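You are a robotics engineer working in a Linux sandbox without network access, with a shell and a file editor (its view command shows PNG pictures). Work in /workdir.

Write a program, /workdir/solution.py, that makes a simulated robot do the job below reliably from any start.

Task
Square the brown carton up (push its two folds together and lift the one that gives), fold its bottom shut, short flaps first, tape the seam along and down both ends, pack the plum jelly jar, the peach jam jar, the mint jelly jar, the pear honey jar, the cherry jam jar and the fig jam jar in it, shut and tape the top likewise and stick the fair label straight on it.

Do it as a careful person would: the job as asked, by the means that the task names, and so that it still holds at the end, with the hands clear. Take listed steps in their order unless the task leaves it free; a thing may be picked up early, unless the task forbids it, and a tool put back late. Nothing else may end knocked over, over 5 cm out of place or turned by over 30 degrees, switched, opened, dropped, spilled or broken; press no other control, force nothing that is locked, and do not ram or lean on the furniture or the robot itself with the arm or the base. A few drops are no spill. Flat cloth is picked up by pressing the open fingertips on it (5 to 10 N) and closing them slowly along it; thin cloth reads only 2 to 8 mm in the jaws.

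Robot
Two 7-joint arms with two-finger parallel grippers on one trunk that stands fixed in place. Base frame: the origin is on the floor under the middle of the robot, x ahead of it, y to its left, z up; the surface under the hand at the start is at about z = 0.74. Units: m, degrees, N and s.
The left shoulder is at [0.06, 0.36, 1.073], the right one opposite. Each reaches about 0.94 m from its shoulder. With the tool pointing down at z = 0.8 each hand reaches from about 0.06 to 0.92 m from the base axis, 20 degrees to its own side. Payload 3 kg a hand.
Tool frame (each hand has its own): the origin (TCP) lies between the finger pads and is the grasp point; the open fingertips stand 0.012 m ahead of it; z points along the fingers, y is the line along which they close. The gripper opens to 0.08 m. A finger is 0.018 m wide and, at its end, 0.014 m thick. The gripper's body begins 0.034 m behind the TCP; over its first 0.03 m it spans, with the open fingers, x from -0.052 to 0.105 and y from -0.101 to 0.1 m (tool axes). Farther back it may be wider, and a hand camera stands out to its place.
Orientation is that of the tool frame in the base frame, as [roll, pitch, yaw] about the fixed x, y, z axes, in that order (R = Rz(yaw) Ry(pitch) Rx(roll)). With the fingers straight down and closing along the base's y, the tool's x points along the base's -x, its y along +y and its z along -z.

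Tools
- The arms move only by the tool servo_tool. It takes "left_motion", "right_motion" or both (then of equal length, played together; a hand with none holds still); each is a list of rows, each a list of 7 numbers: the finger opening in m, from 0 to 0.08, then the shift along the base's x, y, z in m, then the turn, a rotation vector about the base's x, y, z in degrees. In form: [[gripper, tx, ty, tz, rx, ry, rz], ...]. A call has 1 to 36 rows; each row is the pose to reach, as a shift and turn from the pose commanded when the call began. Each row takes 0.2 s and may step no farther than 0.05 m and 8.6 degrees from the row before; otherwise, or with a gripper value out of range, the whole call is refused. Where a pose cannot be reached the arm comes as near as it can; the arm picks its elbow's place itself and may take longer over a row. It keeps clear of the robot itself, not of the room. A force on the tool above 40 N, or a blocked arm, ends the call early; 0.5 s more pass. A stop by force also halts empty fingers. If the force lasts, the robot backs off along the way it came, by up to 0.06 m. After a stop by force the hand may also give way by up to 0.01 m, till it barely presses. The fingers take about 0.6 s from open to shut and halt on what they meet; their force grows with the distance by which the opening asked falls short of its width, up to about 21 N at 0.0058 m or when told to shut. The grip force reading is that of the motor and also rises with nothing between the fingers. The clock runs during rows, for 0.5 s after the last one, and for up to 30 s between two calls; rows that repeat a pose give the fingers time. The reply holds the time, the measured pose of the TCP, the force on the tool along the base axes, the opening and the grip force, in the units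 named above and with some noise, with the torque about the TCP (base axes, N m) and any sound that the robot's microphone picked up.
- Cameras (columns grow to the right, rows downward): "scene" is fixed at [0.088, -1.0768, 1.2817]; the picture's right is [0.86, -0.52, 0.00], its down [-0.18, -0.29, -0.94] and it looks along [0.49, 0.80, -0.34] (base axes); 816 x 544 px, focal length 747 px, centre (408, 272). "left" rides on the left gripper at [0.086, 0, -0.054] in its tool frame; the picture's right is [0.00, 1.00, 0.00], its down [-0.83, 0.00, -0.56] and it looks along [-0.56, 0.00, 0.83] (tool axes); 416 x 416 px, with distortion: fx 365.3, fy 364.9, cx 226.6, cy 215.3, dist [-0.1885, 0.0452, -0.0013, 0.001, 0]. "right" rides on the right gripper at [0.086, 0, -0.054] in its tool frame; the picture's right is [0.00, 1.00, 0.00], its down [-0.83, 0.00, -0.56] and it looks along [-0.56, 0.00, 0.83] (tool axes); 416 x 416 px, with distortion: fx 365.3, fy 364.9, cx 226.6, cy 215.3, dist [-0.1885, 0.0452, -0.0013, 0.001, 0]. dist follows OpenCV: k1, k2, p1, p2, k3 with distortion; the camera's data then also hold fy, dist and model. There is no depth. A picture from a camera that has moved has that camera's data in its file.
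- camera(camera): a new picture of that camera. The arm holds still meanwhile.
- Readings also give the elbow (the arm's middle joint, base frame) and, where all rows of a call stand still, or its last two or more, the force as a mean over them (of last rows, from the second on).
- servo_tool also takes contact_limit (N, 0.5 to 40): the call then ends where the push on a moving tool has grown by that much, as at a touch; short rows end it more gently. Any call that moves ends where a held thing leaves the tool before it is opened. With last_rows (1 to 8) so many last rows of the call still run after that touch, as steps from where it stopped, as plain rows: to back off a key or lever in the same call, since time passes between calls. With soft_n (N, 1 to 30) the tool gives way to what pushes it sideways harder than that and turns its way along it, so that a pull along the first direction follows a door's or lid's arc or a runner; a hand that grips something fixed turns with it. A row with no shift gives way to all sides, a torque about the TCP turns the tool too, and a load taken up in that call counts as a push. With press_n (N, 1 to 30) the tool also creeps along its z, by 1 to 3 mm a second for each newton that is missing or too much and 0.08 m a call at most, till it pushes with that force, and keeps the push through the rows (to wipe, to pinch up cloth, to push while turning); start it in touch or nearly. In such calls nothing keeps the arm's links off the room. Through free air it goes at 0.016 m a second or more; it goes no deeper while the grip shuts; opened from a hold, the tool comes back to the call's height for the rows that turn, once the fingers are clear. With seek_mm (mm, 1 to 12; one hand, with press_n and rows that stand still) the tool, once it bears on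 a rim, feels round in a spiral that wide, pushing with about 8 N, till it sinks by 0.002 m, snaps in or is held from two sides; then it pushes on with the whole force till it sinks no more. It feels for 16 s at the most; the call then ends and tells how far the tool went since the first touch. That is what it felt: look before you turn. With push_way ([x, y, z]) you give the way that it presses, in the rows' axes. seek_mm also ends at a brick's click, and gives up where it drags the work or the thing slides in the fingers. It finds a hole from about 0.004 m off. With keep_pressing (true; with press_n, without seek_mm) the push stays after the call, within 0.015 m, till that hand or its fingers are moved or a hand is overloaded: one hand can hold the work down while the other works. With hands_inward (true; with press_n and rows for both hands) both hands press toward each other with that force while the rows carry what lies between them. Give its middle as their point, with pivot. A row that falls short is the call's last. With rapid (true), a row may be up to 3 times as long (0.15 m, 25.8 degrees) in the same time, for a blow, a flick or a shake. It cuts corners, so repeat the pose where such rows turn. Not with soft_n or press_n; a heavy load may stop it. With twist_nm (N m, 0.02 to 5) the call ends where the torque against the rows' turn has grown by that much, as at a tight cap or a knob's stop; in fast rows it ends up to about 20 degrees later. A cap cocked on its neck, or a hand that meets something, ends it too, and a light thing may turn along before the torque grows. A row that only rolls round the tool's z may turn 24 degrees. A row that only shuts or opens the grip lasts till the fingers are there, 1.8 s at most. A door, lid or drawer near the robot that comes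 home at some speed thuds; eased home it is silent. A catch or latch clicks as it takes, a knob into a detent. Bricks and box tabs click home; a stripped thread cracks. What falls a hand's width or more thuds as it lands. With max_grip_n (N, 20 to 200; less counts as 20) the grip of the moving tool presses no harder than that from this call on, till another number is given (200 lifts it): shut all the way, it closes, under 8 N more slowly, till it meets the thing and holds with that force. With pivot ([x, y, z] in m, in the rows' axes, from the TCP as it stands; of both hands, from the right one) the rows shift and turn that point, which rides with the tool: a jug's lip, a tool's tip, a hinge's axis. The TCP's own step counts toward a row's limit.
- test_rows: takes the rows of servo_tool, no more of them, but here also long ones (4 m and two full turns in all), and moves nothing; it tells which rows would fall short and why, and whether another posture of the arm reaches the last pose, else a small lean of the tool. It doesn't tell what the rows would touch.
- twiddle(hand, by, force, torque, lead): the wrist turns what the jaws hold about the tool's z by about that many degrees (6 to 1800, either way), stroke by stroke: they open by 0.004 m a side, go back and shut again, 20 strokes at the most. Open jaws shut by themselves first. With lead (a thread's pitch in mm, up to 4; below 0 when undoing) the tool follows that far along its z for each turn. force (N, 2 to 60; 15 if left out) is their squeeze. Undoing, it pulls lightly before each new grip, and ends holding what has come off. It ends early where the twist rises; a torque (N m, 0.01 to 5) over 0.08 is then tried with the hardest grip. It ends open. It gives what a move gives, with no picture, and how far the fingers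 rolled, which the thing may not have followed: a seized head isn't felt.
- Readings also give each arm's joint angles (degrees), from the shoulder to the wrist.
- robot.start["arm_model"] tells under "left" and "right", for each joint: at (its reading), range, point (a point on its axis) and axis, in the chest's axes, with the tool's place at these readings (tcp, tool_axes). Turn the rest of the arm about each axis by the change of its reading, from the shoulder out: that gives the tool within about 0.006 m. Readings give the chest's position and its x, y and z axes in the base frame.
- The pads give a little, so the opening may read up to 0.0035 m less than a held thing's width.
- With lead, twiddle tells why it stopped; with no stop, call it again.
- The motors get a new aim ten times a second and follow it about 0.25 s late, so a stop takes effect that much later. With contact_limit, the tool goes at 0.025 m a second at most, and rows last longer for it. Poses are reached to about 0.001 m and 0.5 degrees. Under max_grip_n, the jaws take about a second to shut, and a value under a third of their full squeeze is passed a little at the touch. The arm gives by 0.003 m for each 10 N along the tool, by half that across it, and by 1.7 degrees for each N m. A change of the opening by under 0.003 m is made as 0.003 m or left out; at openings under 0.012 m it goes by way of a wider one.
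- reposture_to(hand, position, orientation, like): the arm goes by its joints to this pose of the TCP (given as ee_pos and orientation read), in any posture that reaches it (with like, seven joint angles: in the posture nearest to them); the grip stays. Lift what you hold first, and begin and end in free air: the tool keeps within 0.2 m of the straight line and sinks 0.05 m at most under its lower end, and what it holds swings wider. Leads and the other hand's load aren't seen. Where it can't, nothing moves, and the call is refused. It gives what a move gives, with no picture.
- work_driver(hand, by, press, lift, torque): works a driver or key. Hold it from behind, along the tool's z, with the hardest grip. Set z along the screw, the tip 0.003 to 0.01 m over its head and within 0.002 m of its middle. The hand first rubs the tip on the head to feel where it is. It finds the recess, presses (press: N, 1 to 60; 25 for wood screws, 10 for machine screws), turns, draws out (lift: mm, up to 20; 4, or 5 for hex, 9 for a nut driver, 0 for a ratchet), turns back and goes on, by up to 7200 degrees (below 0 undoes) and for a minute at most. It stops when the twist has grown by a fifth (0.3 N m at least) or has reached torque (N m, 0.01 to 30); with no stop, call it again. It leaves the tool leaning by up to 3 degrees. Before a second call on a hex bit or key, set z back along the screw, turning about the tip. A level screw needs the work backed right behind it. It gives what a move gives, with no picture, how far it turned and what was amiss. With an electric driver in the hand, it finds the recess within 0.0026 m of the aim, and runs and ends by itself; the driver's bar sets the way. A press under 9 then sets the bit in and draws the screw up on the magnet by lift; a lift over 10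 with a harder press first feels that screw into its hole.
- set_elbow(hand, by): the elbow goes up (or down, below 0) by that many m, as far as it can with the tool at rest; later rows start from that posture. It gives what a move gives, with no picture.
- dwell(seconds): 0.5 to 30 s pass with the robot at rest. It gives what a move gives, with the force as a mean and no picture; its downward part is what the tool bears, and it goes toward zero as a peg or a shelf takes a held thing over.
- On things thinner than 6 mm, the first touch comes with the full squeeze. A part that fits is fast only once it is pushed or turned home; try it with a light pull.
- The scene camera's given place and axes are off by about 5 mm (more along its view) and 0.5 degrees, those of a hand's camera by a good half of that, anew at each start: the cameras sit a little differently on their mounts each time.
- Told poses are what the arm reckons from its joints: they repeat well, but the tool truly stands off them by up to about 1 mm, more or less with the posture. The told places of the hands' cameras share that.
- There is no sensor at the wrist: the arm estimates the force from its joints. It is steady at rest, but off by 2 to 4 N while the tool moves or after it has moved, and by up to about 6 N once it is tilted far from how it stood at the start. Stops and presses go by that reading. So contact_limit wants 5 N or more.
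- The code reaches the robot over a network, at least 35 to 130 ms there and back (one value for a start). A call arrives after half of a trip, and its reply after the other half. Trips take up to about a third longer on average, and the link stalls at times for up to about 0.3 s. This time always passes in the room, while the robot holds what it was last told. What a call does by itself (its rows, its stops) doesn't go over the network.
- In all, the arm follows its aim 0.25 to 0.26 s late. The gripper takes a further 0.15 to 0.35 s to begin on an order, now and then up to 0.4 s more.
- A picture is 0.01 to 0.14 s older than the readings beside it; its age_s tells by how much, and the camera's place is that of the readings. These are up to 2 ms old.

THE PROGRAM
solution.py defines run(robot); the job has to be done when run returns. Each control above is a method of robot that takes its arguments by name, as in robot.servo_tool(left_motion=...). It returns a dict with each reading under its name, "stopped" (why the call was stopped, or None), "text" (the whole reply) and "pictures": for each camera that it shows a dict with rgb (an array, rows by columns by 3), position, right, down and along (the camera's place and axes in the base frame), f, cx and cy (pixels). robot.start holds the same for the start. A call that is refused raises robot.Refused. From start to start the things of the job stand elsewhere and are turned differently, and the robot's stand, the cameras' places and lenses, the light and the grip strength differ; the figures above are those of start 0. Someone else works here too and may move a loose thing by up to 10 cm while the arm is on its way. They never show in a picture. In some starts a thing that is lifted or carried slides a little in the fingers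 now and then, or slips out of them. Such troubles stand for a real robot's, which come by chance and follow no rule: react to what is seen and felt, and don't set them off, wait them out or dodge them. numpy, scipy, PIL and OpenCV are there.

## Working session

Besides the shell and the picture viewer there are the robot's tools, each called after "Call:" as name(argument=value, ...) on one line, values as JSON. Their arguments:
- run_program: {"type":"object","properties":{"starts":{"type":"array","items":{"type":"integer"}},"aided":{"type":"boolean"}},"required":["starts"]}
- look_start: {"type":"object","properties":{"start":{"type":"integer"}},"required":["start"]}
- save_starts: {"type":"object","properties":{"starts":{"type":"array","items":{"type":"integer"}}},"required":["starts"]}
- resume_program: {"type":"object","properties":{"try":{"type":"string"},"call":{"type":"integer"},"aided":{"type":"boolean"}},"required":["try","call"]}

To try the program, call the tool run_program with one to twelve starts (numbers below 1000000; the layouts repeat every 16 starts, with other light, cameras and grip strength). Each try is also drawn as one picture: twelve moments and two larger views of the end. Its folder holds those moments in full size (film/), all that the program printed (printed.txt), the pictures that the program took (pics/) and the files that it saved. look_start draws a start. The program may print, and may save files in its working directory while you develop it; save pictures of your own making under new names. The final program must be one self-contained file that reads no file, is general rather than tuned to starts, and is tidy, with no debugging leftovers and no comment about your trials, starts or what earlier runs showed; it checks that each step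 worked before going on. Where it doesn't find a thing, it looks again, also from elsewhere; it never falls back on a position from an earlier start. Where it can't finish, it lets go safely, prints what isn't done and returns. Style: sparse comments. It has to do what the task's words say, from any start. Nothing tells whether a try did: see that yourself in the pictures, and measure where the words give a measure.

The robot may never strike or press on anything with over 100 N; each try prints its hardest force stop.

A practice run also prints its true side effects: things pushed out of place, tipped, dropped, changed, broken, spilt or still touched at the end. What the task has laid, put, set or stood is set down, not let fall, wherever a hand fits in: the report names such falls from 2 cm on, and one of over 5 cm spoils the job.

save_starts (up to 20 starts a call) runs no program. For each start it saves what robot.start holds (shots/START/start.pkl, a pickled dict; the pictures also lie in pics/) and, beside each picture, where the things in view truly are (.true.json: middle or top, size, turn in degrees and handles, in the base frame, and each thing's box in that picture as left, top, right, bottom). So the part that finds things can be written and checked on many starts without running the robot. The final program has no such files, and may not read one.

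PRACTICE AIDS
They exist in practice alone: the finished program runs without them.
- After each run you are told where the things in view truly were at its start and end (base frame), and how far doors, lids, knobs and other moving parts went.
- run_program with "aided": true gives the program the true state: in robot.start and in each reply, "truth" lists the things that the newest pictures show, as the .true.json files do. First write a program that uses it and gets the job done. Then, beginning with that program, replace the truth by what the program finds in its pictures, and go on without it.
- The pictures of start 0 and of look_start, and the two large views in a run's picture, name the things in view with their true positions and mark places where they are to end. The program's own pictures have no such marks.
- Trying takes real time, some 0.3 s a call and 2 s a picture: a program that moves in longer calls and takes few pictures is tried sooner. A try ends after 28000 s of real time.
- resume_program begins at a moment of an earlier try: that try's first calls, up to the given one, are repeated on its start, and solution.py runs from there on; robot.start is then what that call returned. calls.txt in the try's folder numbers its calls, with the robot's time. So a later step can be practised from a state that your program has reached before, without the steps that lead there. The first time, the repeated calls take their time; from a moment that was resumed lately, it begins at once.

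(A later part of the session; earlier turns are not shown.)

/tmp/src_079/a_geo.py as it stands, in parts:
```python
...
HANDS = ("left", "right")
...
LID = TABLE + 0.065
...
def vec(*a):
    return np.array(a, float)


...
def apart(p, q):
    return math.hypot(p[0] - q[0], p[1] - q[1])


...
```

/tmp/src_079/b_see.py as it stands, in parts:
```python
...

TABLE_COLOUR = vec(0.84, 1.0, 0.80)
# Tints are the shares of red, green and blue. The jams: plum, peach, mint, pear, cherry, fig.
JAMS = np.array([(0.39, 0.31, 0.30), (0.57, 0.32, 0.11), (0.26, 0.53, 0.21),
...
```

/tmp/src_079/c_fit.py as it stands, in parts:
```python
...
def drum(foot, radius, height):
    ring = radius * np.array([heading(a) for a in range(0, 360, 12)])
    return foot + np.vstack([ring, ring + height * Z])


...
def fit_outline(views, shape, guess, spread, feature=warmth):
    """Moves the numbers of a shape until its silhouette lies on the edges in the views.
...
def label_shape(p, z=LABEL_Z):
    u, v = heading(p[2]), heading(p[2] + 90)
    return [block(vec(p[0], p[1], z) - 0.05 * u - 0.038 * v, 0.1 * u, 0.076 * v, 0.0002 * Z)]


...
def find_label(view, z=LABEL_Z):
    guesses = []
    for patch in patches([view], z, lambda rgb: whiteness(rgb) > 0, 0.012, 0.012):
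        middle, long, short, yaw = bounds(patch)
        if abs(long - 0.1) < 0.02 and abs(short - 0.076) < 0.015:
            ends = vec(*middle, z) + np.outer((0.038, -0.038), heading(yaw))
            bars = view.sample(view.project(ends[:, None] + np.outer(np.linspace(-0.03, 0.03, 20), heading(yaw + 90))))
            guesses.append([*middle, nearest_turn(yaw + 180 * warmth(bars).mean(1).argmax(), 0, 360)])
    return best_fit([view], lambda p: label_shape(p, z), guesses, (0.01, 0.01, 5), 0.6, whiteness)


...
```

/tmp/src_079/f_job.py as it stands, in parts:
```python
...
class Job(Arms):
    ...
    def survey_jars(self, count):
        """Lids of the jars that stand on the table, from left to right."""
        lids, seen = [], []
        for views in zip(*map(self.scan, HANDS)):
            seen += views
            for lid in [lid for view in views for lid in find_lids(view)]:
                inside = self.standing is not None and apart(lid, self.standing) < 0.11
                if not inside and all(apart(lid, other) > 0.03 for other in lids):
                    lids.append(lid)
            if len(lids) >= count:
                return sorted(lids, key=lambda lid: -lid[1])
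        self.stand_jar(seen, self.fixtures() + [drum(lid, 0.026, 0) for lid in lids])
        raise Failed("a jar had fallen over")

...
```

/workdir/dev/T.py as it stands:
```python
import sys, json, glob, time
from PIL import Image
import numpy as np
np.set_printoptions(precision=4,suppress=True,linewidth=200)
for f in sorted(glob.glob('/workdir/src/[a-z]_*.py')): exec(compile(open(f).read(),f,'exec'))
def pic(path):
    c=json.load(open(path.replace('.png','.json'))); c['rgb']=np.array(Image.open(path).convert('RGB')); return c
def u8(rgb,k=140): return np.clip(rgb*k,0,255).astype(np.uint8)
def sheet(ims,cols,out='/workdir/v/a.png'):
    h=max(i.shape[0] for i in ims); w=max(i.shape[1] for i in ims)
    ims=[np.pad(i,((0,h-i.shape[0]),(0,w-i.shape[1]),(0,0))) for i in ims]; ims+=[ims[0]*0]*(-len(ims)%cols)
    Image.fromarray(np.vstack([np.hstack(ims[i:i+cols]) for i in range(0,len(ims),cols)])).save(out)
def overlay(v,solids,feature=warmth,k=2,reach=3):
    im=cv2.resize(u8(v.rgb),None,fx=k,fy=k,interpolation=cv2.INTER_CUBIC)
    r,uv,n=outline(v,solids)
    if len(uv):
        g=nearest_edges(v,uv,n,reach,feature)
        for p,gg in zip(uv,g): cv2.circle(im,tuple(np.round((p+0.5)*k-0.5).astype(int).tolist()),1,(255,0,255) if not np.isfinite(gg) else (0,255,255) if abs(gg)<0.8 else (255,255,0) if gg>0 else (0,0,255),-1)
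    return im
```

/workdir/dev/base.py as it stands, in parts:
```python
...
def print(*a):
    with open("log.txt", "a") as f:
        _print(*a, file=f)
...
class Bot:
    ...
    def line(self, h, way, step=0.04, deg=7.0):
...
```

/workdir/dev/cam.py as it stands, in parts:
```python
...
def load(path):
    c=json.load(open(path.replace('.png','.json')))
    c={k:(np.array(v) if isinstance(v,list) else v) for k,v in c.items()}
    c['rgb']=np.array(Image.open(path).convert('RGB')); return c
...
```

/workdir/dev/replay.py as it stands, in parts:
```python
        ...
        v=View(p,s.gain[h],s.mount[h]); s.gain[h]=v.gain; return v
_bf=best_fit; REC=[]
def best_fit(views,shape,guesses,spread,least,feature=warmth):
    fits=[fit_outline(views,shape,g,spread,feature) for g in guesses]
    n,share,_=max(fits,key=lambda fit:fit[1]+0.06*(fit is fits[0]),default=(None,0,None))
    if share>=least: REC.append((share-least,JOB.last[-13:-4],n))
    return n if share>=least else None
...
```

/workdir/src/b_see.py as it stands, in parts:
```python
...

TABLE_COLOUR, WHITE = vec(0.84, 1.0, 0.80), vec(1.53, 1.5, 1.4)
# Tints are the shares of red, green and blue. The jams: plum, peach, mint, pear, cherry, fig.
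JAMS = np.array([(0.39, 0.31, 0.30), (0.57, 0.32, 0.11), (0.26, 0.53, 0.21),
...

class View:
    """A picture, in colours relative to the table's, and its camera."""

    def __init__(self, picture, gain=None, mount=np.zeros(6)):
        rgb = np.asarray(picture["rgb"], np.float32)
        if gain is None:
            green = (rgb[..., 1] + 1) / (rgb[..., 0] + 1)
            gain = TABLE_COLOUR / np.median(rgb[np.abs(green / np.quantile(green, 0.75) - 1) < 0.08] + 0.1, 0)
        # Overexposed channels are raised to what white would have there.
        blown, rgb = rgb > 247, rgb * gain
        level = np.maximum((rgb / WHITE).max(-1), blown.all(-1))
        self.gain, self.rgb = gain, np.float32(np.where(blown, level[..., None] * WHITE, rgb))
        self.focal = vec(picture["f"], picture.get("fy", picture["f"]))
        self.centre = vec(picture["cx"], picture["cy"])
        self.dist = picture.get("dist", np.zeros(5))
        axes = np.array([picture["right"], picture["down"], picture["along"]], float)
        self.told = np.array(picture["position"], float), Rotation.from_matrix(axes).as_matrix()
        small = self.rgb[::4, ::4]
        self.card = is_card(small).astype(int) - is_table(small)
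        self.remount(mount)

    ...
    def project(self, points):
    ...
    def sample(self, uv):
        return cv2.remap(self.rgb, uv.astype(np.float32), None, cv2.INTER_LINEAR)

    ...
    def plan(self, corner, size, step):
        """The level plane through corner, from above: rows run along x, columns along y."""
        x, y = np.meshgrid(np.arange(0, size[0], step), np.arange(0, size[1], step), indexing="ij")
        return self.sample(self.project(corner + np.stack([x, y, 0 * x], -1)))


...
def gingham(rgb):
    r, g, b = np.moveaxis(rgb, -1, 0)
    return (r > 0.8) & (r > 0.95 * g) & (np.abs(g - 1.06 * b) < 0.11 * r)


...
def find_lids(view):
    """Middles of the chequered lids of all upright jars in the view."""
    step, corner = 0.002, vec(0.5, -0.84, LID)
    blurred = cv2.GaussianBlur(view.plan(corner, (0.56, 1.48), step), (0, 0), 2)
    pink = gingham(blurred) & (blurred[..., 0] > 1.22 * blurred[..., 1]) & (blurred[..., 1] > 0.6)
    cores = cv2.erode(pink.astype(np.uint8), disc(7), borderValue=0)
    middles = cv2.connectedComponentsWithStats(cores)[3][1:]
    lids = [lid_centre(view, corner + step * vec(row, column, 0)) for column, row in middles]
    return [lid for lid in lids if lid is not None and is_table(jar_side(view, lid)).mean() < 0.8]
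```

```bash
cd /workdir && cat > /tmp/t7.py <<'E'
exec(open('/workdir/dev/T.py').read())
ims=[]
def show(p,name):
    v=View(p)
    step, corner = 0.002, vec(0.5, -0.84, LID)
    blurred = cv2.GaussianBlur(v.plan(corner, (0.56, 1.48), step), (0, 0), 2)
    print(name,(255*v.gain).round(2),len(find_lids(v)))
    return v,blurred
for f,ceil in (('runs/079_start151/pics/004_right.png',None),('runs/079_start150/pics/006_left.png',(1.2,1.26,1.33)),('runs/079_start150/pics/008_right.png',(1.2,1.26,1.33)),('runs/079_start144/pics/006_left.png',(1.2,1.26,1.33))):
    p=pic(f); v0=View(p); lids=find_lids(v0)
    if ceil: p['rgb']=(p['rgb']*v0.gain*255/ceil).clip(0,255).round().astype(np.uint8)
    v,bl=show(p,f)
    for l in lids:
        i,j=((l[:2]-(0.5,-0.84))/0.002).round().astype(int); c=bl[i-5:i+6,j-5:j+6].reshape(-1,3); c0=v0.plan(l-(0.01,0.01,0),(0.02,0.02),0.001).reshape(-1,3).mean(0)
        print('   ',l[:2],c0,c.mean(0),(c[:,0]/c[:,1]).min().round(2),gingham(c).mean())
    ims.append(u8(v.rgb))
sheet(ims,4)
E
python /tmp/t7.py
```

```text
runs/079_start151/pics/004_right.png [1.21 1.26 1.34] 1
    [ 0.8922 -0.3184] [1.1788 0.9396 0.889 ] [1.1753 0.9336 0.8817] 1.24 1.0
runs/079_start150/pics/006_left.png [1.2  1.26 1.33] 0
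    [0.6558 0.1649] [1.7519 1.1716 1.1291] [1.3366 1.1476 1.0824] 1.15 1.0
    [0.7544 0.1556] [1.7395 1.2166 1.1696] [1.3502 1.207  1.1349] 1.11 1.0
    [0.8563 0.1264] [1.639  1.0971 1.0492] [1.2954 1.1138 1.0493] 1.14 1.0
runs/079_start150/pics/008_right.png [1.2  1.26 1.33] 3
    [ 0.6653 -0.3656] [1.6306 1.0654 1.0278] [1.3018 1.0393 0.9827] 1.24 1.0
    [ 0.7468 -0.3205] [1.5976 1.0549 1.0134] [1.2923 1.0365 0.9761] 1.23 1.0
    [ 0.8596 -0.3428] [1.4054 0.918  0.8733] [1.2278 0.9292 0.8718] 1.3 1.0
runs/079_start144/pics/006_left.png [1.2  1.26 1.33] 0
    [0.6707 0.1836] [1.5947 1.0677 0.9886] [1.2847 1.0574 0.9835] 1.2 1.0
    [0.768  0.1666] [1.6076 1.1582 1.0665] [1.3009 1.1417 1.058 ] 1.13 1.0
    [0.8763 0.1223] [1.5219 1.0483 0.9635] [1.2558 1.0536 0.9717] 1.16 1.0
```

```bash
cd /workdir && python - <<'E'
p='src/b_see.py'; s=open(p).read()
s=s.replace('''    pink = gingham(blurred) & (blurred[..., 0] > 1.22 * blurred[..., 1]) & (blurred[..., 1] > 0.6)
''','''    r, g = blurred[..., 0], blurred[..., 1]
    pink = gingham(blurred) & (r > np.clip(240 * view.gain[0], 1.07 * g, 1.22 * g)) & (g > 0.6)
''')
open(p,'w').write(s)
E
cat > dev/tlids.py <<'E'
"""find_lids on the first survey pictures of many runs, under several exposures: counts against the undistorted result"""
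exec(open('/workdir/dev/T.py').read())
cv2.setNumThreads(1)
from multiprocessing import Pool
CE=[None,(1.2,1.26,1.33),(1.1,1.2,1.3),(1.3,1.2,1.15),(1.46,2.07,2.54),(1.25,1.7,2.0),(1.9,1.45,1.2)]
def one(f):
    p=pic(f); v0=View(p); out=[]
    for c in CE:
        q=dict(p)
        if c: q['rgb']=(p['rgb']*v0.gain*255/c).clip(0,255).round().astype(np.uint8)
        out.append(find_lids(View(q)))
    return out
fs=[f for d in sorted(glob.glob('runs/07[259]_start*')) for f in sorted(glob.glob(d+'/pics/*_[lr]*.png'))[4:6]]
with Pool(2) as P: R=P.map(one,fs)
for k,c in enumerate(CE):
    miss=[(f[9:17],f[-9:-4],l[:2].round(2).tolist()) for f,r in zip(fs,R) for l in r[0] if not any(apart(l,m)<0.003 for m in r[k])]
    extra=[(f[9:17],f[-9:-4],l[:2].round(2).tolist()) for f,r in zip(fs,R) for l in r[k] if not any(apart(l,m)<0.003 for m in r[0])]
    print(c,sum(len(r[k]) for r in R),'of',3*len(fs),'miss',len(miss),miss[:4],'extra',len(extra),extra[:4])
print([(f[9:17],f[-9:-4],len(r[0])) for f,r in zip(fs,R) if len(r[0])!=3])
E
python dev/tlids.py
```

```text
None 192 of 192 miss 0 [] extra 0 []
(1.2, 1.26, 1.33) 192 of 192 miss 0 [] extra 0 []
(1.1, 1.2, 1.3) 186 of 192 miss 7 [('start113', 'right', [0.75, -0.34]), ('start113', 'right', [0.85, -0.34]), ('start128', 'right', [0.75, -0.38]), ('start128', 'right', [0.76, -0.3])] extra 0 []
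(1.3, 1.2, 1.15) 188 of 192 miss 4 [('start148', 'right', [0.63, -0.33]), ('start148', 'right', [0.74, -0.33]), ('start151', 'right', [0.61, -0.35]), ('start151', 'right', [0.75, -0.32])] extra 0 []
(1.46, 2.07, 2.54) 192 of 192 miss 4 [('start148', 'right', [0.63, -0.33]), ('start148', 'right', [0.74, -0.33]), ('start151', 'right', [0.61, -0.35]), ('start151', 'right', [0.75, -0.32])] extra 4 [('start145', '_left', [0.67, 0.29]), ('start145', '_left', [0.67, 0.29]), ('start145', '_left', [0.67, 0.29]), ('start145', '_left', [0.68, 0.32])]
(1.25, 1.7, 2.0) 193 of 192 miss 0 [] extra 1 [('start150', '_left', [1.04, -0.12])]
(1.9, 1.45, 1.2) 188 of 192 miss 4 [('start148', 'right', [0.63, -0.33]), ('start148', 'right', [0.74, -0.33]), ('start151', 'right', [0.61, -0.35]), ('start151', 'right', [0.75, -0.32])] extra 0 []
[]
```

```bash
cd /workdir && cat > /tmp/t8.py <<'E'
exec(open('/workdir/dev/T.py').read())
cv2.setNumThreads(1)
from multiprocessing import Pool
def ring(v,l): return gingham(v.sample(v.project(drum(l,0.031,0)[None]))).mean()
def one(f):
    d=f.rsplit('/',1)[0]; h='left' if 'left' in f else 'right'
    v=View(pic(f),View(pic(sorted(glob.glob(d+'/*_%s.png'%h))[1])).gain)
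    return [(ring(v,l),f[9:17]+f[-14:],l[:2].round(3)) for l in find_lids(v)]
fs=[f for d in sorted(glob.glob('runs/07[59]_start*')) for f in sorted(glob.glob(d+'/pics/*_[lr]*.png'))[2:] if json.load(open(f[:-3]+'json'))['position'][2]>1.14 and json.load(open(f[:-3]+'json'))['along'][0]>0.55]
print(len(fs))
with Pool(2) as P: R=sum(P.map(one,fs),[])
R.sort(key=lambda r:-r[0]); print(len(R)); 
for r in R[:12]: print(r)
p=pic('runs/079_start145/pics/006_left.png'); v0=View(p); p['rgb']=(p['rgb']*v0.gain*255/(1.46,2.07,2.54)).clip(0,255).round().astype(np.uint8); v=View(p)
print([(l[:2],ring(v,l)) for l in find_lids(v)])
E
python /tmp/t8.py
```

```text
539
1185
(np.float64(0.5), 'start133s/118_left.png', array([0.974, 0.145]))
(np.float64(0.36666666666666664), 'start133s/170_left.png', array([0.979, 0.159]))
(np.float64(0.3333333333333333), 'start133s/064_left.png', array([0.978, 0.159]))
(np.float64(0.3333333333333333), 'start133s/221_left.png', array([0.978, 0.159]))
(np.float64(0.3333333333333333), 'start133s/247_left.png', array([0.979, 0.159]))
(np.float64(0.3333333333333333), 'start144/107_right.png', array([ 0.595, -0.718]))
(np.float64(0.3), 'start133s/091_left.png', array([0.979, 0.159]))
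(np.float64(0.3), 'start133s/196_left.png', array([0.979, 0.158]))
(np.float64(0.3), 'start133s/271_left.png', array([0.979, 0.158]))
(np.float64(0.3), 'start133s/296_left.png', array([0.978, 0.159]))
(np.float64(0.3), 'start136s/002_left.png', array([0.855, 0.137]))
(np.float64(0.3), 'start136s/006_left.png', array([0.856, 0.136]))
[(array([0.6277, 0.1593]), np.float64(0.03333333333333333)), (array([0.6689, 0.2873]), np.float64(0.5)), (array([0.6689, 0.2872]), np.float64(0.5)), (array([0.6689, 0.2873]), np.float64(0.5)), (array([0.6792, 0.3195]), np.float64(0.5)), (array([0.729 , 0.1626]), np.float64(0.0)), (array([0.911 , 0.1028]), np.float64(0.16666666666666666))]
```

```bash
cd /workdir && python - <<'E'
p='src/b_see.py'; s=open(p).read()
s=s.replace("view.plan(corner, (0.56, 1.48), step)","view.plan(corner, (0.52, 1.48), step)")
open(p,'w').write(s)
p='src/f_job.py'; s=open(p).read()
s=s.replace('''                if not inside and all(apart(lid, other) > 0.03 for other in lids):
''','''                if not inside and apart(lid, self.label) > 0.05 and all(apart(lid, other) > 0.03 for other in lids):
''')
open(p,'w').write(s)
E
time N=2 python dev/replay.py src 1.2,1.26,1.33/1.3,1.2,1.15/1.46,2.07,2.54/1.25,1.7,2.0/1.9,1.45,1.25/1.22,1.26,1.3,1.0,4/2.8,3,3.2,1.0,4 079_start150 079_start144 075_start137 075_start129 072_start121
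```

```text
079_start150 None ok | margin [(0.22, '233_right'), (0.22, '453_right')] | dev 0.0 mm 523_right, 0.0 deg
079_start150 [1.2, 1.26, 1.33] ok | margin [(0.2, '425_right'), (0.2, '327_right')] | dev 0.4 mm /002_left, 0.2 deg
079_start150 [1.3, 1.2, 1.15] ok | margin [(0.2, '425_right'), (0.21, '327_right')] | dev 0.4 mm /002_left, 0.2 deg
079_start150 [1.46, 2.07, 2.54] ok | margin [(0.22, '233_right'), (0.22, '453_right')] | dev 0.2 mm 159_right, 0.0 deg
079_start150 [1.25, 1.7, 2.0] ok | margin [(0.21, '425_right'), (0.22, '327_right')] | dev 0.3 mm 220_right, 0.1 deg
079_start150 [1.9, 1.45, 1.25] ok | margin [(0.22, '233_right'), (0.22, '453_right')] | dev 0.1 mm 159_right, 0.1 deg
079_start150 [1.22, 1.26, 1.3, 1.0, 4.0] ok | margin [(0.11, '453_right'), (0.15, '233_right')] | dev 0.6 mm 004_right, 0.2 deg
079_start150 [2.8, 3.0, 3.2, 1.0, 4.0] ok | margin [(0.07, '419_right'), (0.08, '453_right')] | dev 1.3 mm 180_right, 0.3 deg
079_start144 None ok | margin [(0.11, '/491_left'), (0.14, '/002_left')] | dev 0.0 mm 513_right, 0.0 deg
079_start144 [1.2, 1.26, 1.33] step 6 Off: right camera, after 266_right.png, in hover_over_gun | margin [(0.15, '/002_left'), (0.24, '223_right')] | dev 0.3 mm 215_right, 0.1 deg
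079_start144 [1.3, 1.2, 1.15] step 12 Off: left camera, after /491_left.png, in scan | margin [(0.14, '/002_left'), (0.18, '409_right')] | dev 0.4 mm /002_left, 0.1 deg
079_start144 [1.46, 2.07, 2.54] ok | margin [(0.04, '/491_left'), (0.15, '/002_left')] | dev 0.1 mm /002_left, 0.1 deg
079_start144 [1.25, 1.7, 2.0] ok | margin [(0.15, '/002_left'), (0.15, '/491_left')] | dev 0.1 mm 215_right, 0.1 deg
079_start144 [1.9, 1.45, 1.25] ok | margin [(0.15, '/002_left'), (0.18, '/491_left')] | dev 0.2 mm 478_right, 0.2 deg
079_start144 [1.22, 1.26, 1.3, 1.0, 4.0] step 6 Off: right camera, after 266_right.png, in hover_over_gun | margin [(0.08, '/002_left'), (0.21, '223_right')] | dev 0.5 mm 170_right, 0.2 deg
079_start144 [2.8, 3.0, 3.2, 1.0, 4.0] ok | margin [(0.1, '182_right'), (0.12, '443_right')] | dev 1.4 mm 182_right, 0.4 deg
075_start137 None ok | margin [(0.22, '432_right'), (0.23, '/002_left')] | dev 0.0 mm 502_right, 0.0 deg
075_start137 [1.2, 1.26, 1.33] step 0 Off: left camera, after /006_left.png, in scan | margin [(0.19, '/002_left'), (0.25, '004_right')] | dev 0.5 mm /002_left, 0.4 deg
075_start137 [1.3, 1.2, 1.15] step 0 Off: left camera, after /006_left.png, in scan | margin [(0.27, '004_right'), (0.36, '/002_left')] | dev 0.2 mm /002_left, 0.2 deg
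075_start137 [1.46, 2.07, 2.54] ok | margin [(0.19, '401_right'), (0.19, '/480_left')] | dev 0.2 mm 401_right, 0.1 deg
075_start137 [1.25, 1.7, 2.0] step 0 Off: left camera, after /006_left.png, in scan | margin [(0.23, '/002_left'), (0.27, '004_right')] | dev 0.0 mm 004_right, 0.0 deg
075_start137 [1.9, 1.45, 1.25] step 0 Off: left camera, after /006_left.png, in scan | margin [(0.27, '004_right'), (0.36, '/002_left')] | dev 0.0 mm /002_left, 0.1 deg
075_start137 [1.22, 1.26, 1.3, 1.0, 4.0] step 0 Off: left camera, after /006_left.png, in scan | margin [(0.12, '/002_left'), (0.16, '004_right')] | dev 0.4 mm /002_left, 0.1 deg
075_start137 [2.8, 3.0, 3.2, 1.0, 4.0] ok | margin [(0.04, '214_right'), (0.09, '309_right')] | dev 2.5 mm 004_right, 0.5 deg
075_start129 None ok | margin [(0.21, '432_right'), (0.22, '217_right')] | dev 0.0 mm 501_right, 0.0 deg
075_start129 [1.2, 1.26, 1.33] ok | margin [(0.16, '/002_left'), (0.2, '400_right')] | dev 0.9 mm /002_left, 0.1 deg
075_start129 [1.3, 1.2, 1.15] ok | margin [(0.07, '/002_left'), (0.11, '/479_left')] | dev 1.0 mm /002_left, 0.1 deg
075_start129 [1.46, 2.07, 2.54] ok | margin [(0.22, '432_right'), (0.25, '004_right')] | dev 0.3 mm 179_right, 0.1 deg
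075_start129 [1.25, 1.7, 2.0] ok | margin [(0.21, '312_right'), (0.22, '217_right')] | dev 0.2 mm 312_right, 0.1 deg
075_start129 [1.9, 1.45, 1.25] ok | margin [(0.22, '217_right'), (0.23, '432_right')] | dev 0.1 mm 206_right, 0.1 deg
075_start129 [1.22, 1.26, 1.3, 1.0, 4.0] ok | margin [(0.14, '432_right'), (0.16, '312_right')] | dev 1.1 mm 004_right, 0.2 deg
075_start129 [2.8, 3.0, 3.2, 1.0, 4.0] ok | margin [(0.08, '432_right'), (0.09, '214_right')] | dev 2.0 mm 004_right, 0.4 deg
072_start121 None ok | margin [(0.17, '318_right'), (0.19, '411_right')] | dev 0.0 mm 506_right, 0.0 deg
072_start121 [1.2, 1.26, 1.33] ok | margin [(0.04, '315_right'), (0.11, '318_right')] | dev 0.6 mm 315_right, 0.3 deg
072_start121 [1.3, 1.2, 1.15] ok | margin [(0.08, '315_right'), (0.12, '318_right')] | dev 0.5 mm 315_right, 0.1 deg
072_start121 [1.46, 2.07, 2.54] ok | margin [(0.17, '318_right'), (0.18, '411_right')] | dev 0.3 mm 496_right, 0.2 deg
072_start121 [1.25, 1.7, 2.0] ok | margin [(0.09, '315_right'), (0.12, '318_right')] | dev 0.6 mm 315_right, 0.1 deg
072_start121 [1.9, 1.45, 1.25] ok | margin [(0.17, '318_right'), (0.18, '/002_left')] | dev 0.3 mm 496_right, 0.3 deg
072_start121 [1.22, 1.26, 1.3, 1.0, 4.0] step 0 Off: left camera, after /002_left.png, in scan | margin [] 
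072_start121 [2.8, 3.0, 3.2, 1.0, 4.0] ok | margin [(0.05, '176_right'), (0.09, '438_right')] | dev 0.9 mm 176_right, 0.3 deg
real	6m19.036s
user	11m39.158s
sys	0m20.165s
```

```bash
cd /workdir && cat > /tmp/t9.py <<'E'
exec(open('/workdir/dev/T.py').read())
def dv(run,f,c):
    h='left' if 'left' in f else 'right'; d='runs/%s/pics/'%run
    g=View(pic(sorted(glob.glob(d+'*_%s.png'%h))[1])).gain; p=pic(d+f+'.png')
    if not c: return View(p,g)
    p['rgb']=(p['rgb']*g*255/c).clip(0,255).round().astype(np.uint8); return View(p,np.array(c)/255)
ims=[]
for c in (None,(1.2,1.26,1.33)):
    ims+=[u8(dv('079_start144',f,c).rgb,130) for f in ('263_left','266_right','491_left')]+[u8(dv('075_start137','006_left',c).rgb,130)]
v=dv('079_start144','491_left',None); l=find_label(v); ims.append(overlay(v,label_shape(l),whiteness,1))
v=dv('072_start121','002_left',None); l=find_label(v); ims.append(overlay(v,label_shape(l),whiteness,1))
v=dv('079_start144','002_left',None); l=find_label(v); ims.append(overlay(v,label_shape(l),whiteness,1))
ims.append(u8(dv('072_start121','315_right',(1.2,1.26,1.33)).rgb,130))
sheet(ims,4)
v=dv('075_start137','006_left',None)
for l in find_lids(v): print(v.plan(l-(0.01,0.01,0),(0.02,0.02),0.001).reshape(-1,3).mean(0), dv('075_start137','006_left',(1.2,1.26,1.33)).plan(l-(0.01,0.01,0),(0.02,0.02),0.001).reshape(-1,3).mean(0))
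E
ls runs/079_start144/pics | grep png | grep "^2[56]"; python /tmp/t9.py
```

```text
260_left.png
261_right.png
263_left.png
266_right.pngTraceback (most recent call last):
  File "/tmp/t9.py", line 10, in <module>
    v=dv('079_start144','491_left',None); l=find_label(v); ims.append(overlay(v,label_shape(l),whiteness,1))
                                                                                ~~~~~~~~~~~^^^
  File "/workdir/src/c_fit.py", line 126, in label_shape
    u, v = heading(p[2]), heading(p[2] + 90)
                   ~^^^
TypeError: 'NoneType' object is not subscriptable
```

View /workdir/v/a.png

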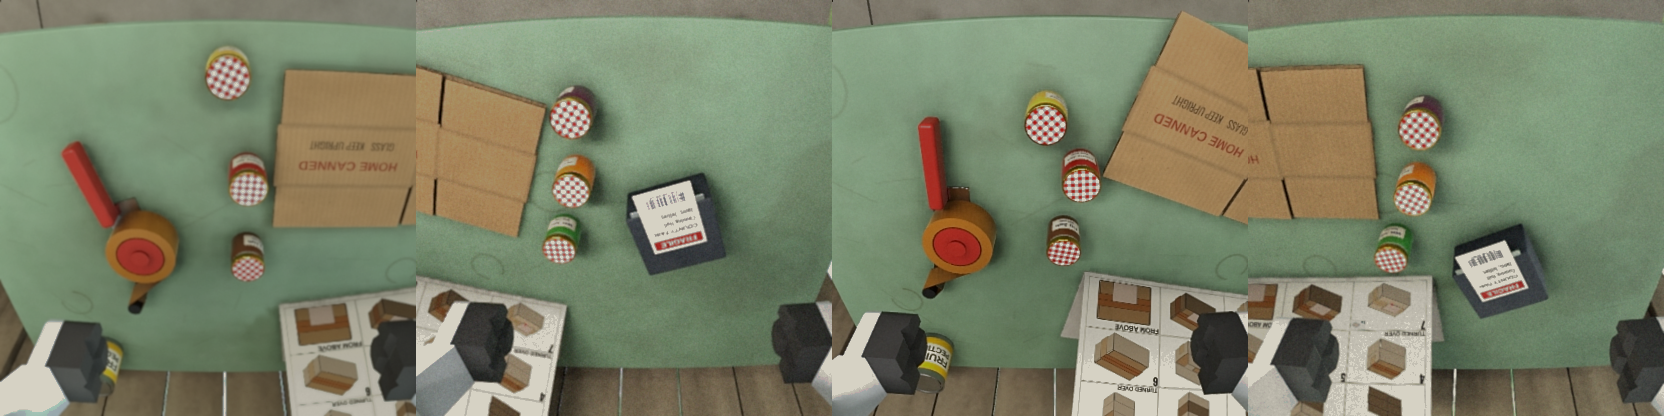

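```bash
cd /workdir && python - <<'E'
s=open('/tmp/t9.py').read()
s=s.replace("ims=[]\n","ims=[]\n_bf=best_fit\ndef best_fit(v,sh,g,sp,least,f):\n    print('guesses',g,[fit_outline(v,sh,x,sp,f)[1] for x in g]); return _bf(v,sh,g,sp,0,f)\n")
open('/tmp/t9.py','w').write(s)
E
python /tmp/t9.py
```

```text
guesses [[np.float64(0.8906035423278809), np.float64(0.27725860476493835), np.float64(23.198535919189453)]] [np.float64(0.5)]
guesses [[np.float64(0.7749999761581421), np.float64(0.26899999380111694), np.float64(0.0)]] [np.float64(0.7916666666666666)]
guesses [[np.float64(0.8905690312385559), np.float64(0.2776723802089691), np.float64(23.198532104492188)]] [np.float64(0.7361111111111112)]
[1.3889 0.9519 0.8948] [1.2382 0.9605 0.8981]
[1.4031 1.038  0.9622] [1.2507 1.0451 0.9658]
[1.3274 0.9459 0.8801] [1.2051 0.9527 0.8839]
```

View /workdir/v/a.png

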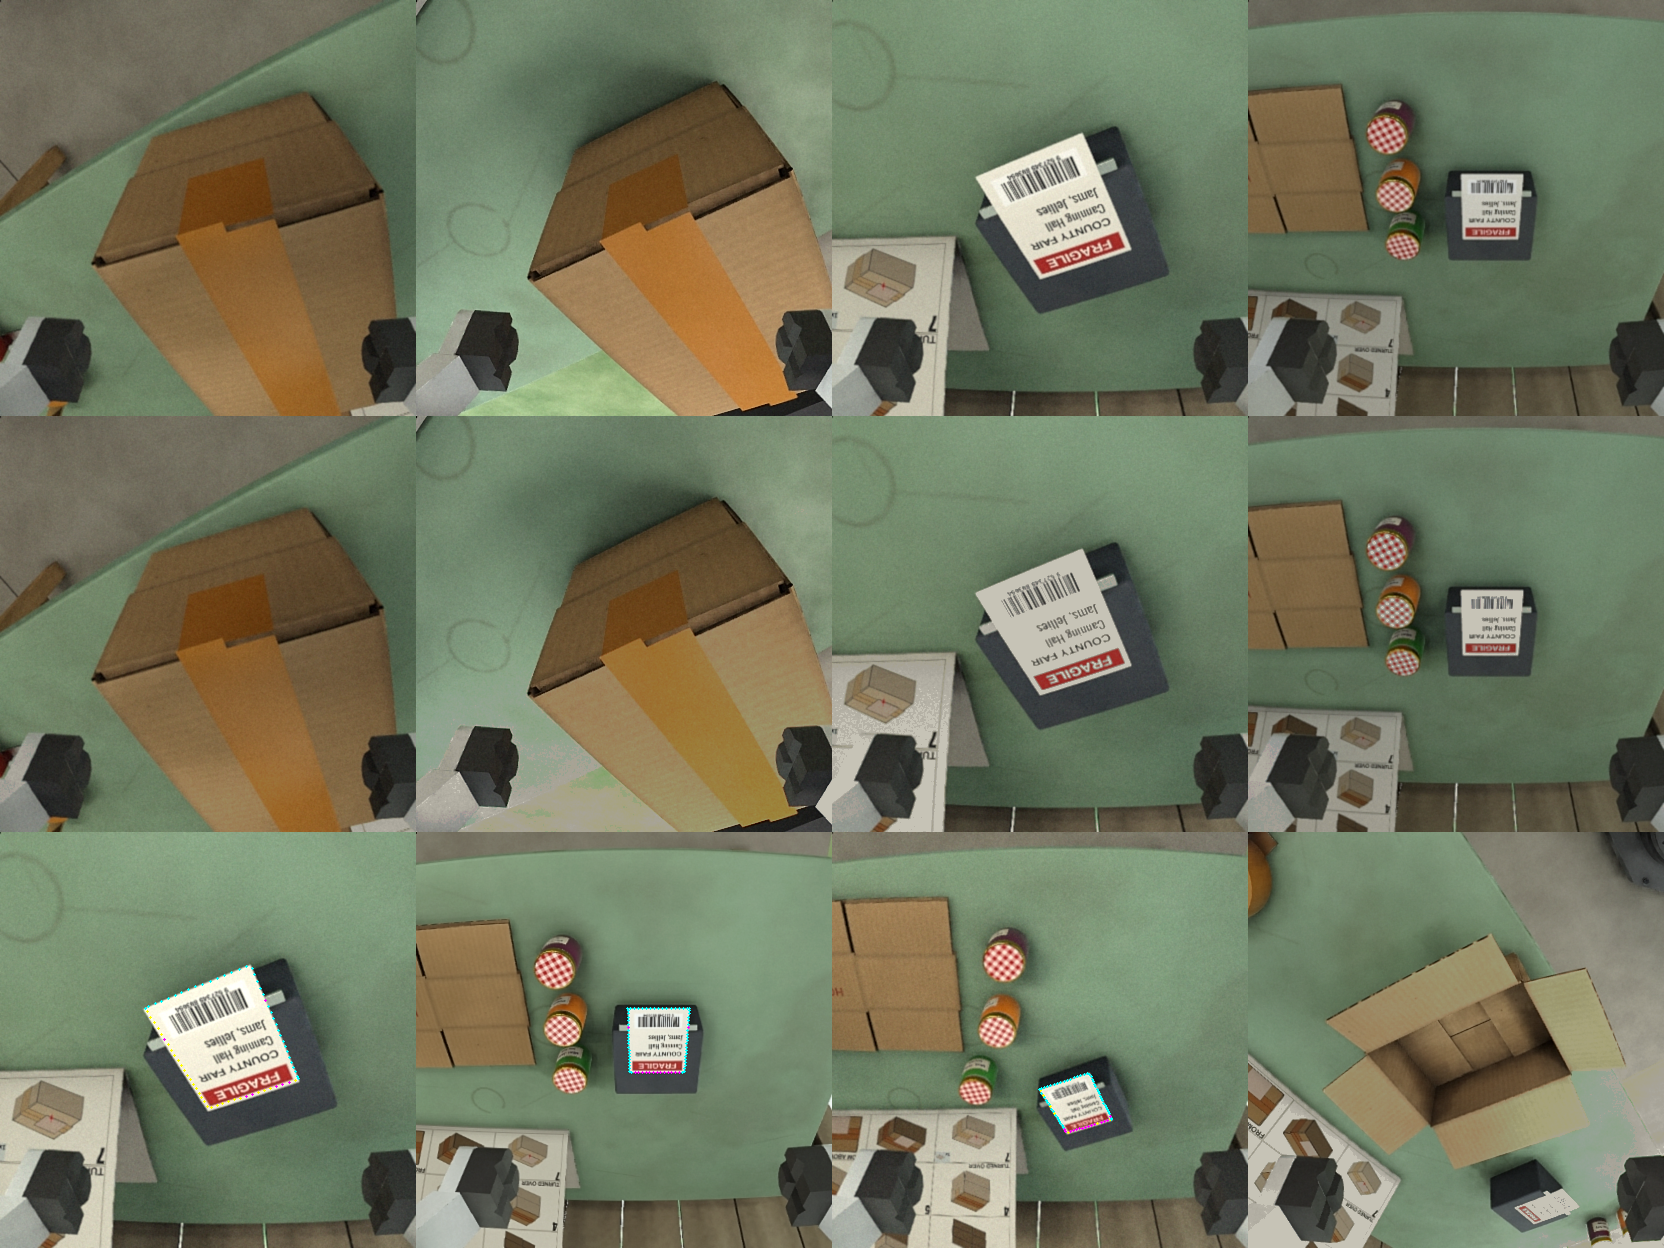

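```bash
cd /workdir && cat > /tmp/t10.py <<'E'
exec(open('/workdir/dev/T.py').read())
H=np.zeros((200,200))
for run in ('079_start144','079_start150','075_start130','075_start131','072_start112'):
  d='runs/%s/pics/'%run
  for h in HANDS:
    fs=sorted(glob.glob(d+'*_%s.png'%h))[1:]; g=View(pic(fs[0])).gain
    for f in fs:
        p=pic(f); c=cv2.blur(View(p,g).rgb,(3,3)).reshape(-1,3); c=c[(c[:,0]>1.2)&(p['rgb'].reshape(-1,3).max(1)<240)]
        H+=np.histogram2d(c[:,0]/c[:,1],c[:,2]/c[:,1],bins=200,range=((0.7,2.2),(0.2,1.1)))[0]
im=cv2.applyColorMap((np.log1p(H)/np.log1p(H.max())*255).astype(np.uint8)[::-1],cv2.COLORMAP_TURBO)[...,::-1]
im=cv2.resize(im,None,fx=3,fy=3,interpolation=cv2.INTER_NEAREST).copy()
for b in np.arange(0.3,1.1,0.1): x=int((b-0.2)/0.9*600); cv2.line(im,(x,0),(x,600),(200,200,200)); cv2.putText(im,'%.1f'%b,(x,595),0,0.45,(255,255,255))
for r in np.arange(0.8,2.2,0.2): y=int(600-(r-0.7)/1.5*600); cv2.line(im,(0,y),(600,y),(200,200,200)); cv2.putText(im,'%.1f'%r,(0,y),0,0.45,(255,255,255))
sheet([im],1)
d='runs/075_start137/pics/'; c=(1.2,1.26,1.33)
for f0,f in (('002_left','006_left'),('004_right','008_right')):
    p0=pic(d+f0+'.png'); g=View(p0).gain; p=pic(d+f+'.png')
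    for q in (p0,p): q['rgb']=(q['rgb']*g*255/c).clip(0,255).round().astype(np.uint8)
    v=View(p,View(p0).gain); print(255*v.gain,find_lids(v), find_label(View(p0)))
E
python /tmp/t10.py
```

```text
[1.2027 1.2618 1.3325] [array([0.6761, 0.1445, 0.805 ]), array([0.7625, 0.1452, 0.805 ]), array([0.8492, 0.1453, 0.805 ])] [ 0.7733  0.2722 -0.0005]Traceback (most recent call last):
  File "/tmp/t10.py", line 17, in <module>
    p0=pic(d+f0+'.png'); g=View(p0).gain; p=pic(d+f+'.png')
                                            ~~~^^^^^^^^^^^^
  File "<string>", line 7, in pic
FileNotFoundError: [Errno 2] No such file or directory: 'runs/075_start137/pics/008_right.json'
```

View /workdir/v/a.png

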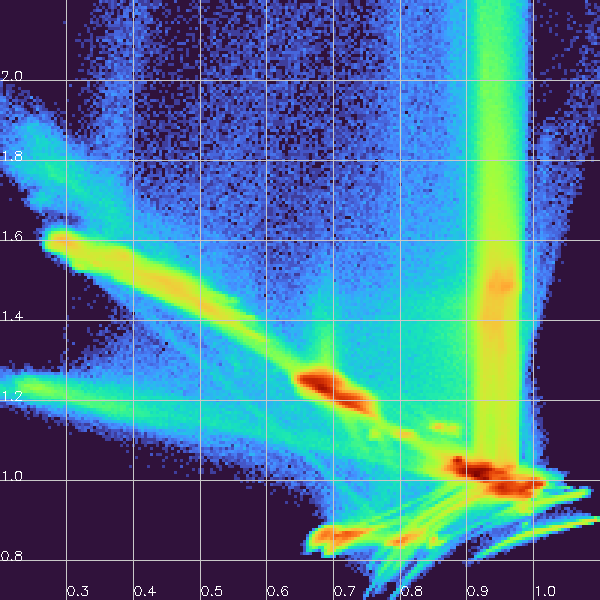

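```bash
cd /workdir && python - <<'E'
p='src/b_see.py'; s=open(p).read()
s=s.replace('''        # Overexposed channels are raised to what white would have there.
        blown, rgb = rgb > 247, rgb * gain
        level = np.maximum((rgb / WHITE).max(-1), blown.all(-1))
        self.gain, self.rgb = gain, np.float32(np.where(blown, level[..., None] * WHITE, rgb))
''','''        self.gain, self.rgb = gain, restored(rgb * np.float32(gain), rgb > 247)
''')
s=s.replace('''TABLE_COLOUR, WHITE = vec(0.84, 1.0, 0.80), vec(1.53, 1.5, 1.4)
''','''TABLE_COLOUR = vec(0.84, 1.0, 0.80)
''')
s=s.replace('''class View:
''','''def restored(rgb, blown):
    """Raises overexposed channels to what paper, card and tape have there."""
    (r, g, b), (r_blown, g_blown, b_blown) = np.moveaxis(rgb, -1, 0), np.moveaxis(blown, -1, 0)
    b = np.maximum(b, b_blown * np.where(g_blown, 1.4, 0.93 * g))
    g = np.maximum(g, g_blown * 1.07 * b)
    r = np.maximum(r, r_blown * np.minimum(1.82 * g - 0.87 * b, 1.36 * g))
    return np.float32(np.stack([r, g, b], -1))


class View:
''')
open(p,'w').write(s)
p='src/c_fit.py'; s=open(p).read()
s=s.replace("(0.01, 0.01, 5), 0.6, whiteness)","(0.01, 0.01, 5), 0.4, whiteness)")
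open(p,'w').write(s)
E
ls runs/075_start137/pics | head -14 | tr '\n' ' '; sed -i "s/'008_right'/'009_right'/; s/^for run in .*/for run in ():/" /tmp/t10.py; python /tmp/t10.py 2>&1 | tail -3;  python dev/tlids.py
```

```text
000_left.json 000_left.png 000_right.json 000_right.png 000_scene.json 000_scene.png 002_left.json 002_left.png 004_right.json 004_right.png 006_left.json 006_left.png 009_right.json 009_right.png   im=cv2.applyColorMap((np.log1p(H)/np.log1p(H.max())*255).astype(np.uint8)[::-1],cv2.COLORMAP_TURBO)[...,::-1]
[1.2027 1.2618 1.3325] [array([0.6761, 0.1445, 0.805 ]), array([0.7625, 0.1452, 0.805 ]), array([0.8492, 0.1452, 0.805 ])] [ 0.7733  0.2722 -0.0005]
[1.2027 1.2618 1.3325] [array([ 0.6795, -0.3405,  0.805 ])] None
None 192 of 192 miss 0 [] extra 0 []
(1.2, 1.26, 1.33) 192 of 192 miss 0 [] extra 0 []
(1.1, 1.2, 1.3) 176 of 192 miss 16 [('start112', 'right', [0.76, -0.38]), ('start112', 'right', [0.77, -0.31]), ('start113', 'right', [0.75, -0.34]), ('start113', 'right', [0.85, -0.34])] extra 0 []
(1.3, 1.2, 1.15) 186 of 192 miss 6 [('start148', 'right', [0.63, -0.33]), ('start148', 'right', [0.74, -0.33]), ('start148', 'right', [0.84, -0.37]), ('start151', 'right', [0.61, -0.35])] extra 0 []
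(1.46, 2.07, 2.54) 188 of 192 miss 4 [('start148', 'right', [0.63, -0.33]), ('start148', 'right', [0.74, -0.33]), ('start151', 'right', [0.61, -0.35]), ('start151', 'right', [0.75, -0.32])] extra 0 []
(1.25, 1.7, 2.0) 192 of 192 miss 0 [] extra 0 []
(1.9, 1.45, 1.2) 194 of 192 miss 4 [('start148', 'right', [0.63, -0.33]), ('start148', 'right', [0.74, -0.33]), ('start151', 'right', [0.61, -0.35]), ('start151', 'right', [0.75, -0.32])] extra 6 [('start113', '_left', [0.67, 0.29]), ('start113', '_left', [0.67, 0.29]), ('start113', '_left', [0.67, 0.29]), ('start113', '_left', [0.68, 0.32])]
[]
```

```bash
cd /workdir && (N=2 python dev/replay.py src 1.2,1.26,1.33/1.3,1.2,1.15/1.3,1.8,2.2/1.9,1.45,1.25/1.22,1.26,1.3,0.8,3 079_start144 079_start145 075_start129 072_start121 072_start119 > /tmp/replay.txt 2>&1 &) ; cat > /tmp/t11.py <<'E'
exec(open('/workdir/dev/T.py').read())
d='runs/079_start152/'
fs=sorted(glob.glob(d+'pics/*_right.png')); print([f[-13:-10] for f in fs[-26:]])
ims=[pic(f)['rgb'] for f in fs[-22:-16]]+[pic(f)['rgb'] for f in fs[-5:-3]]
sheet(ims,4)
E
python /tmp/t11.py; grep -n "^#41[0-9]\|^#42[0-9]" runs/079_start152/log.txt | cut -c1-150; grep -h "held thing left" runs/07[259]_start*/printed.txt runs/06*_start*/printed.txt | cut -c1-70 | sort | uniq -c
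```

```text
['496', '498', '500', '502', '504', '515', '524', '526', '528', '530', '532', '534', '545', '554', '556', '558', '560', '562', '564', '575', '583', '586', '588', '590', '592', '594']
375:#410 741s lay_tape:1315<tape:1309 | l [0.598,-0.083,0.977] F[0,2,0] o0.0799 m70/2 q[19,28,24,98,-24,48,47] | r [0.581,-0.448,1.101] F[-1,-4,-3] o0
376:#411 743s lay_tape:1316<tape:1309 | l [0.599,-0.084,0.904] F[0,1,1] o0.0799 m63/2 q[20,35,23,99,-29,41,51]  C[0.666,-0.169,0.787] 172.0/90 btf:39 
377:#412 744s lay_tape:1318<tape:1309 | l [0.599,-0.084,0.888] F[-1,1,3] o0.0720 m62/2 q[21,37,22,99,-30,39,52]  C[0.666,-0.169,0.787] 172.0/90 btf:43
378:#413 746s lay_tape:1318<tape:1309 | l [0.599,-0.084,0.877] F[0,2,5] o0.0533 m61/2 q[21,37,21,100,-31,38,53]  C[0.666,-0.169,0.787] 172.0/90 btf:58
379:#414 747s lay_tape:1318<tape:1309 | l [0.599,-0.084,0.866] F[-1,1,7] o0.0410 m60/2 q[22,39,21,99,-31,37,53]  C[0.666,-0.169,0.787] 172.0/90 bbf:90
380:#415 749s lay_tape:1319<tape:1309 | l [0.599,-0.084,0.848] F[2,2,12] o0.0358 m58/2 q[22,41,20,99,-32,36,54]  C[0.666,-0.169,0.787] 172.0/90 bbf:90
381:#416 751s hover_over_gun:1256<take_gun:1264 | r [0.709,-0.529,0.934] F[1,-1,-1] o0.0401 m65/2  C[0.666,-0.169,0.787] 172.0/90 bbf:90 btf:90 bw:93 
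383:#418 753s take_gun:1266<lay_tape:1320 | r [0.71,-0.53,0.804] F[-1,-1,-2] o0.0401 m52/6 q[6,42,-20,108,34,20,-22]  C[0.666,-0.169,0.787] 172.0/90 b
384:#419 755s take_gun:1267<lay_tape:1320 | r [0.711,-0.53,0.764] F[-1,1,0] o0.0401 m49/6 q[4,47,-16,106,35,17,-24]  C[0.666,-0.169,0.787] 172.0/90 bt
385:#420 757s shut:600<take_gun:1268 | r [0.71,-0.529,0.764] F[-1,-2,-1] o0.0221 m49/6  C[0.666,-0.169,0.787] 172.0/90 btf:90 bw:93 ftf:90 rbf:90 rtf:
386:#421 758s take_gun:1273<lay_tape:1320 | r [0.71,-0.53,0.914] F[1,0,-8] o0.0221 m62/6 q[12,30,-27,110,25,30,-16]  C[0.666,-0.169,0.787] 172.0/90 bt
387:#422 761s lay_tape:1322<tape:1309 | r [0.746,-0.37,0.986] F[1,-1,-1] o0.0000 m66/4 q[11,31,-22,91,40,66,13]  C[0.666,-0.169,0.787] 172.0/90 bbf:90
390:#423 762s wait:604<let_go:826 | l [0.599,-0.085,0.851] F[0,2,6] o0.0360 m58/2 | r [0.746,-0.37,0.986] F[1,-1,-2] o0.0000 m66/4  C[0.666,-0.169,0.7
391:#424 763s attempt:816<let_go:836 | r [0.743,-0.391,1.032] F[0,-2,0] o0.0149 m63/4  C[0.666,-0.169,0.787] 172.0/90 bbf:90 btf:87 bw:93 ftf:87 rbf:9
392:#425 764s attempt:816<let_go:837 | r [0.743,-0.391,1.08] F[1,-1,-2] o0.0149 m59/4  C[0.666,-0.169,0.787] 172.0/90 bbf:90 btf:87 bw:93 ftf:87 rbf:9
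393:#426 765s wait:604<let_go:826 | l [0.599,-0.085,0.851] F[0,2,6] o0.0360 m58/2 | r [0.743,-0.391,1.08] F[1,0,-2] o0.0149 m59/4  C[0.666,-0.169,0.78
394:#427 767s attempt:816<let_go:836 | l [0.588,-0.083,0.896] F[1,2,-2] o0.0516 m64/2  C[0.666,-0.169,0.787] 172.0/90 btf:45 bw:93 ftf:46 ltf:89 rbf:9
395:#428 769s attempt:816<let_go:837 | l [0.588,-0.083,1.086] F[0,2,-1] o0.0514 m68/4  C[0.666,-0.169,0.787] 172.0/90 btf:43 bw:93 ftf:43 ltf:88 rtf:8
397:#429 771s reposture:608<attempt:816 | l [0.58,0.32,1.1] F[1,1,0] o0.0514 m53/4 q[-7,-6,11,121,1,65,4]  C[0.666,-0.169,0.787] 172.0/90 btf:43 ftf:4
      3 Trouble in making room round the carton: stopped in row 3 (left hand):
      2 Trouble in making room round the carton: stopped in row 3 (right hand)
      3 Trouble in packing the jars: stopped in row 3 (left hand): the held th
      1 Trouble in packing the jars: stopped in row 3 (right hand): the held t
      3 Trouble in packing the jars: stopped in row 4 (left hand): the held th
      2 Trouble in packing the jars: stopped in row 4 (right hand): the held t
      1 Trouble in packing the jars: stopped in row 5 (left hand): the held th
      1 Trouble in taping the bottom: stopped in row 5 (right hand): the held 
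      1 Trouble in taping the bottom: stopped in row 6 (right hand): the held 
      1 trouble 0: stopped in row 1 (left hand): the held thing left the tool;
      5 trouble 0: stopped in row 3 (left hand): the held thing left the tool;
      4 trouble 0: stopped in row 3 (right hand): the held thing left the tool
      2 trouble 10: stopped in row 4 (left hand): the held thing left the tool
      1 trouble 10: stopped in row 4 (right hand): the held thing left the too
      1 trouble 11: stopped in row 5 (right hand): the held thing left the too
      1 trouble 11: stopped in row 7 (right hand): the held thing left the too
      2 trouble 6: stopped in row 15 (right hand): the held thing left the too
      1 trouble 6: stopped in row 3 (right hand): the held thing left the tool
      1 trouble 6: stopped in row 5 (right hand): the held thing left the tool
      1 trouble 6: stopped in row 6 (right hand): the held thing left the tool
      1 trouble 9: stopped in row 3 (right hand): the held thing left the tool
      1 trouble 9: stopped in row 4 (right hand): the held thing left the tool
```

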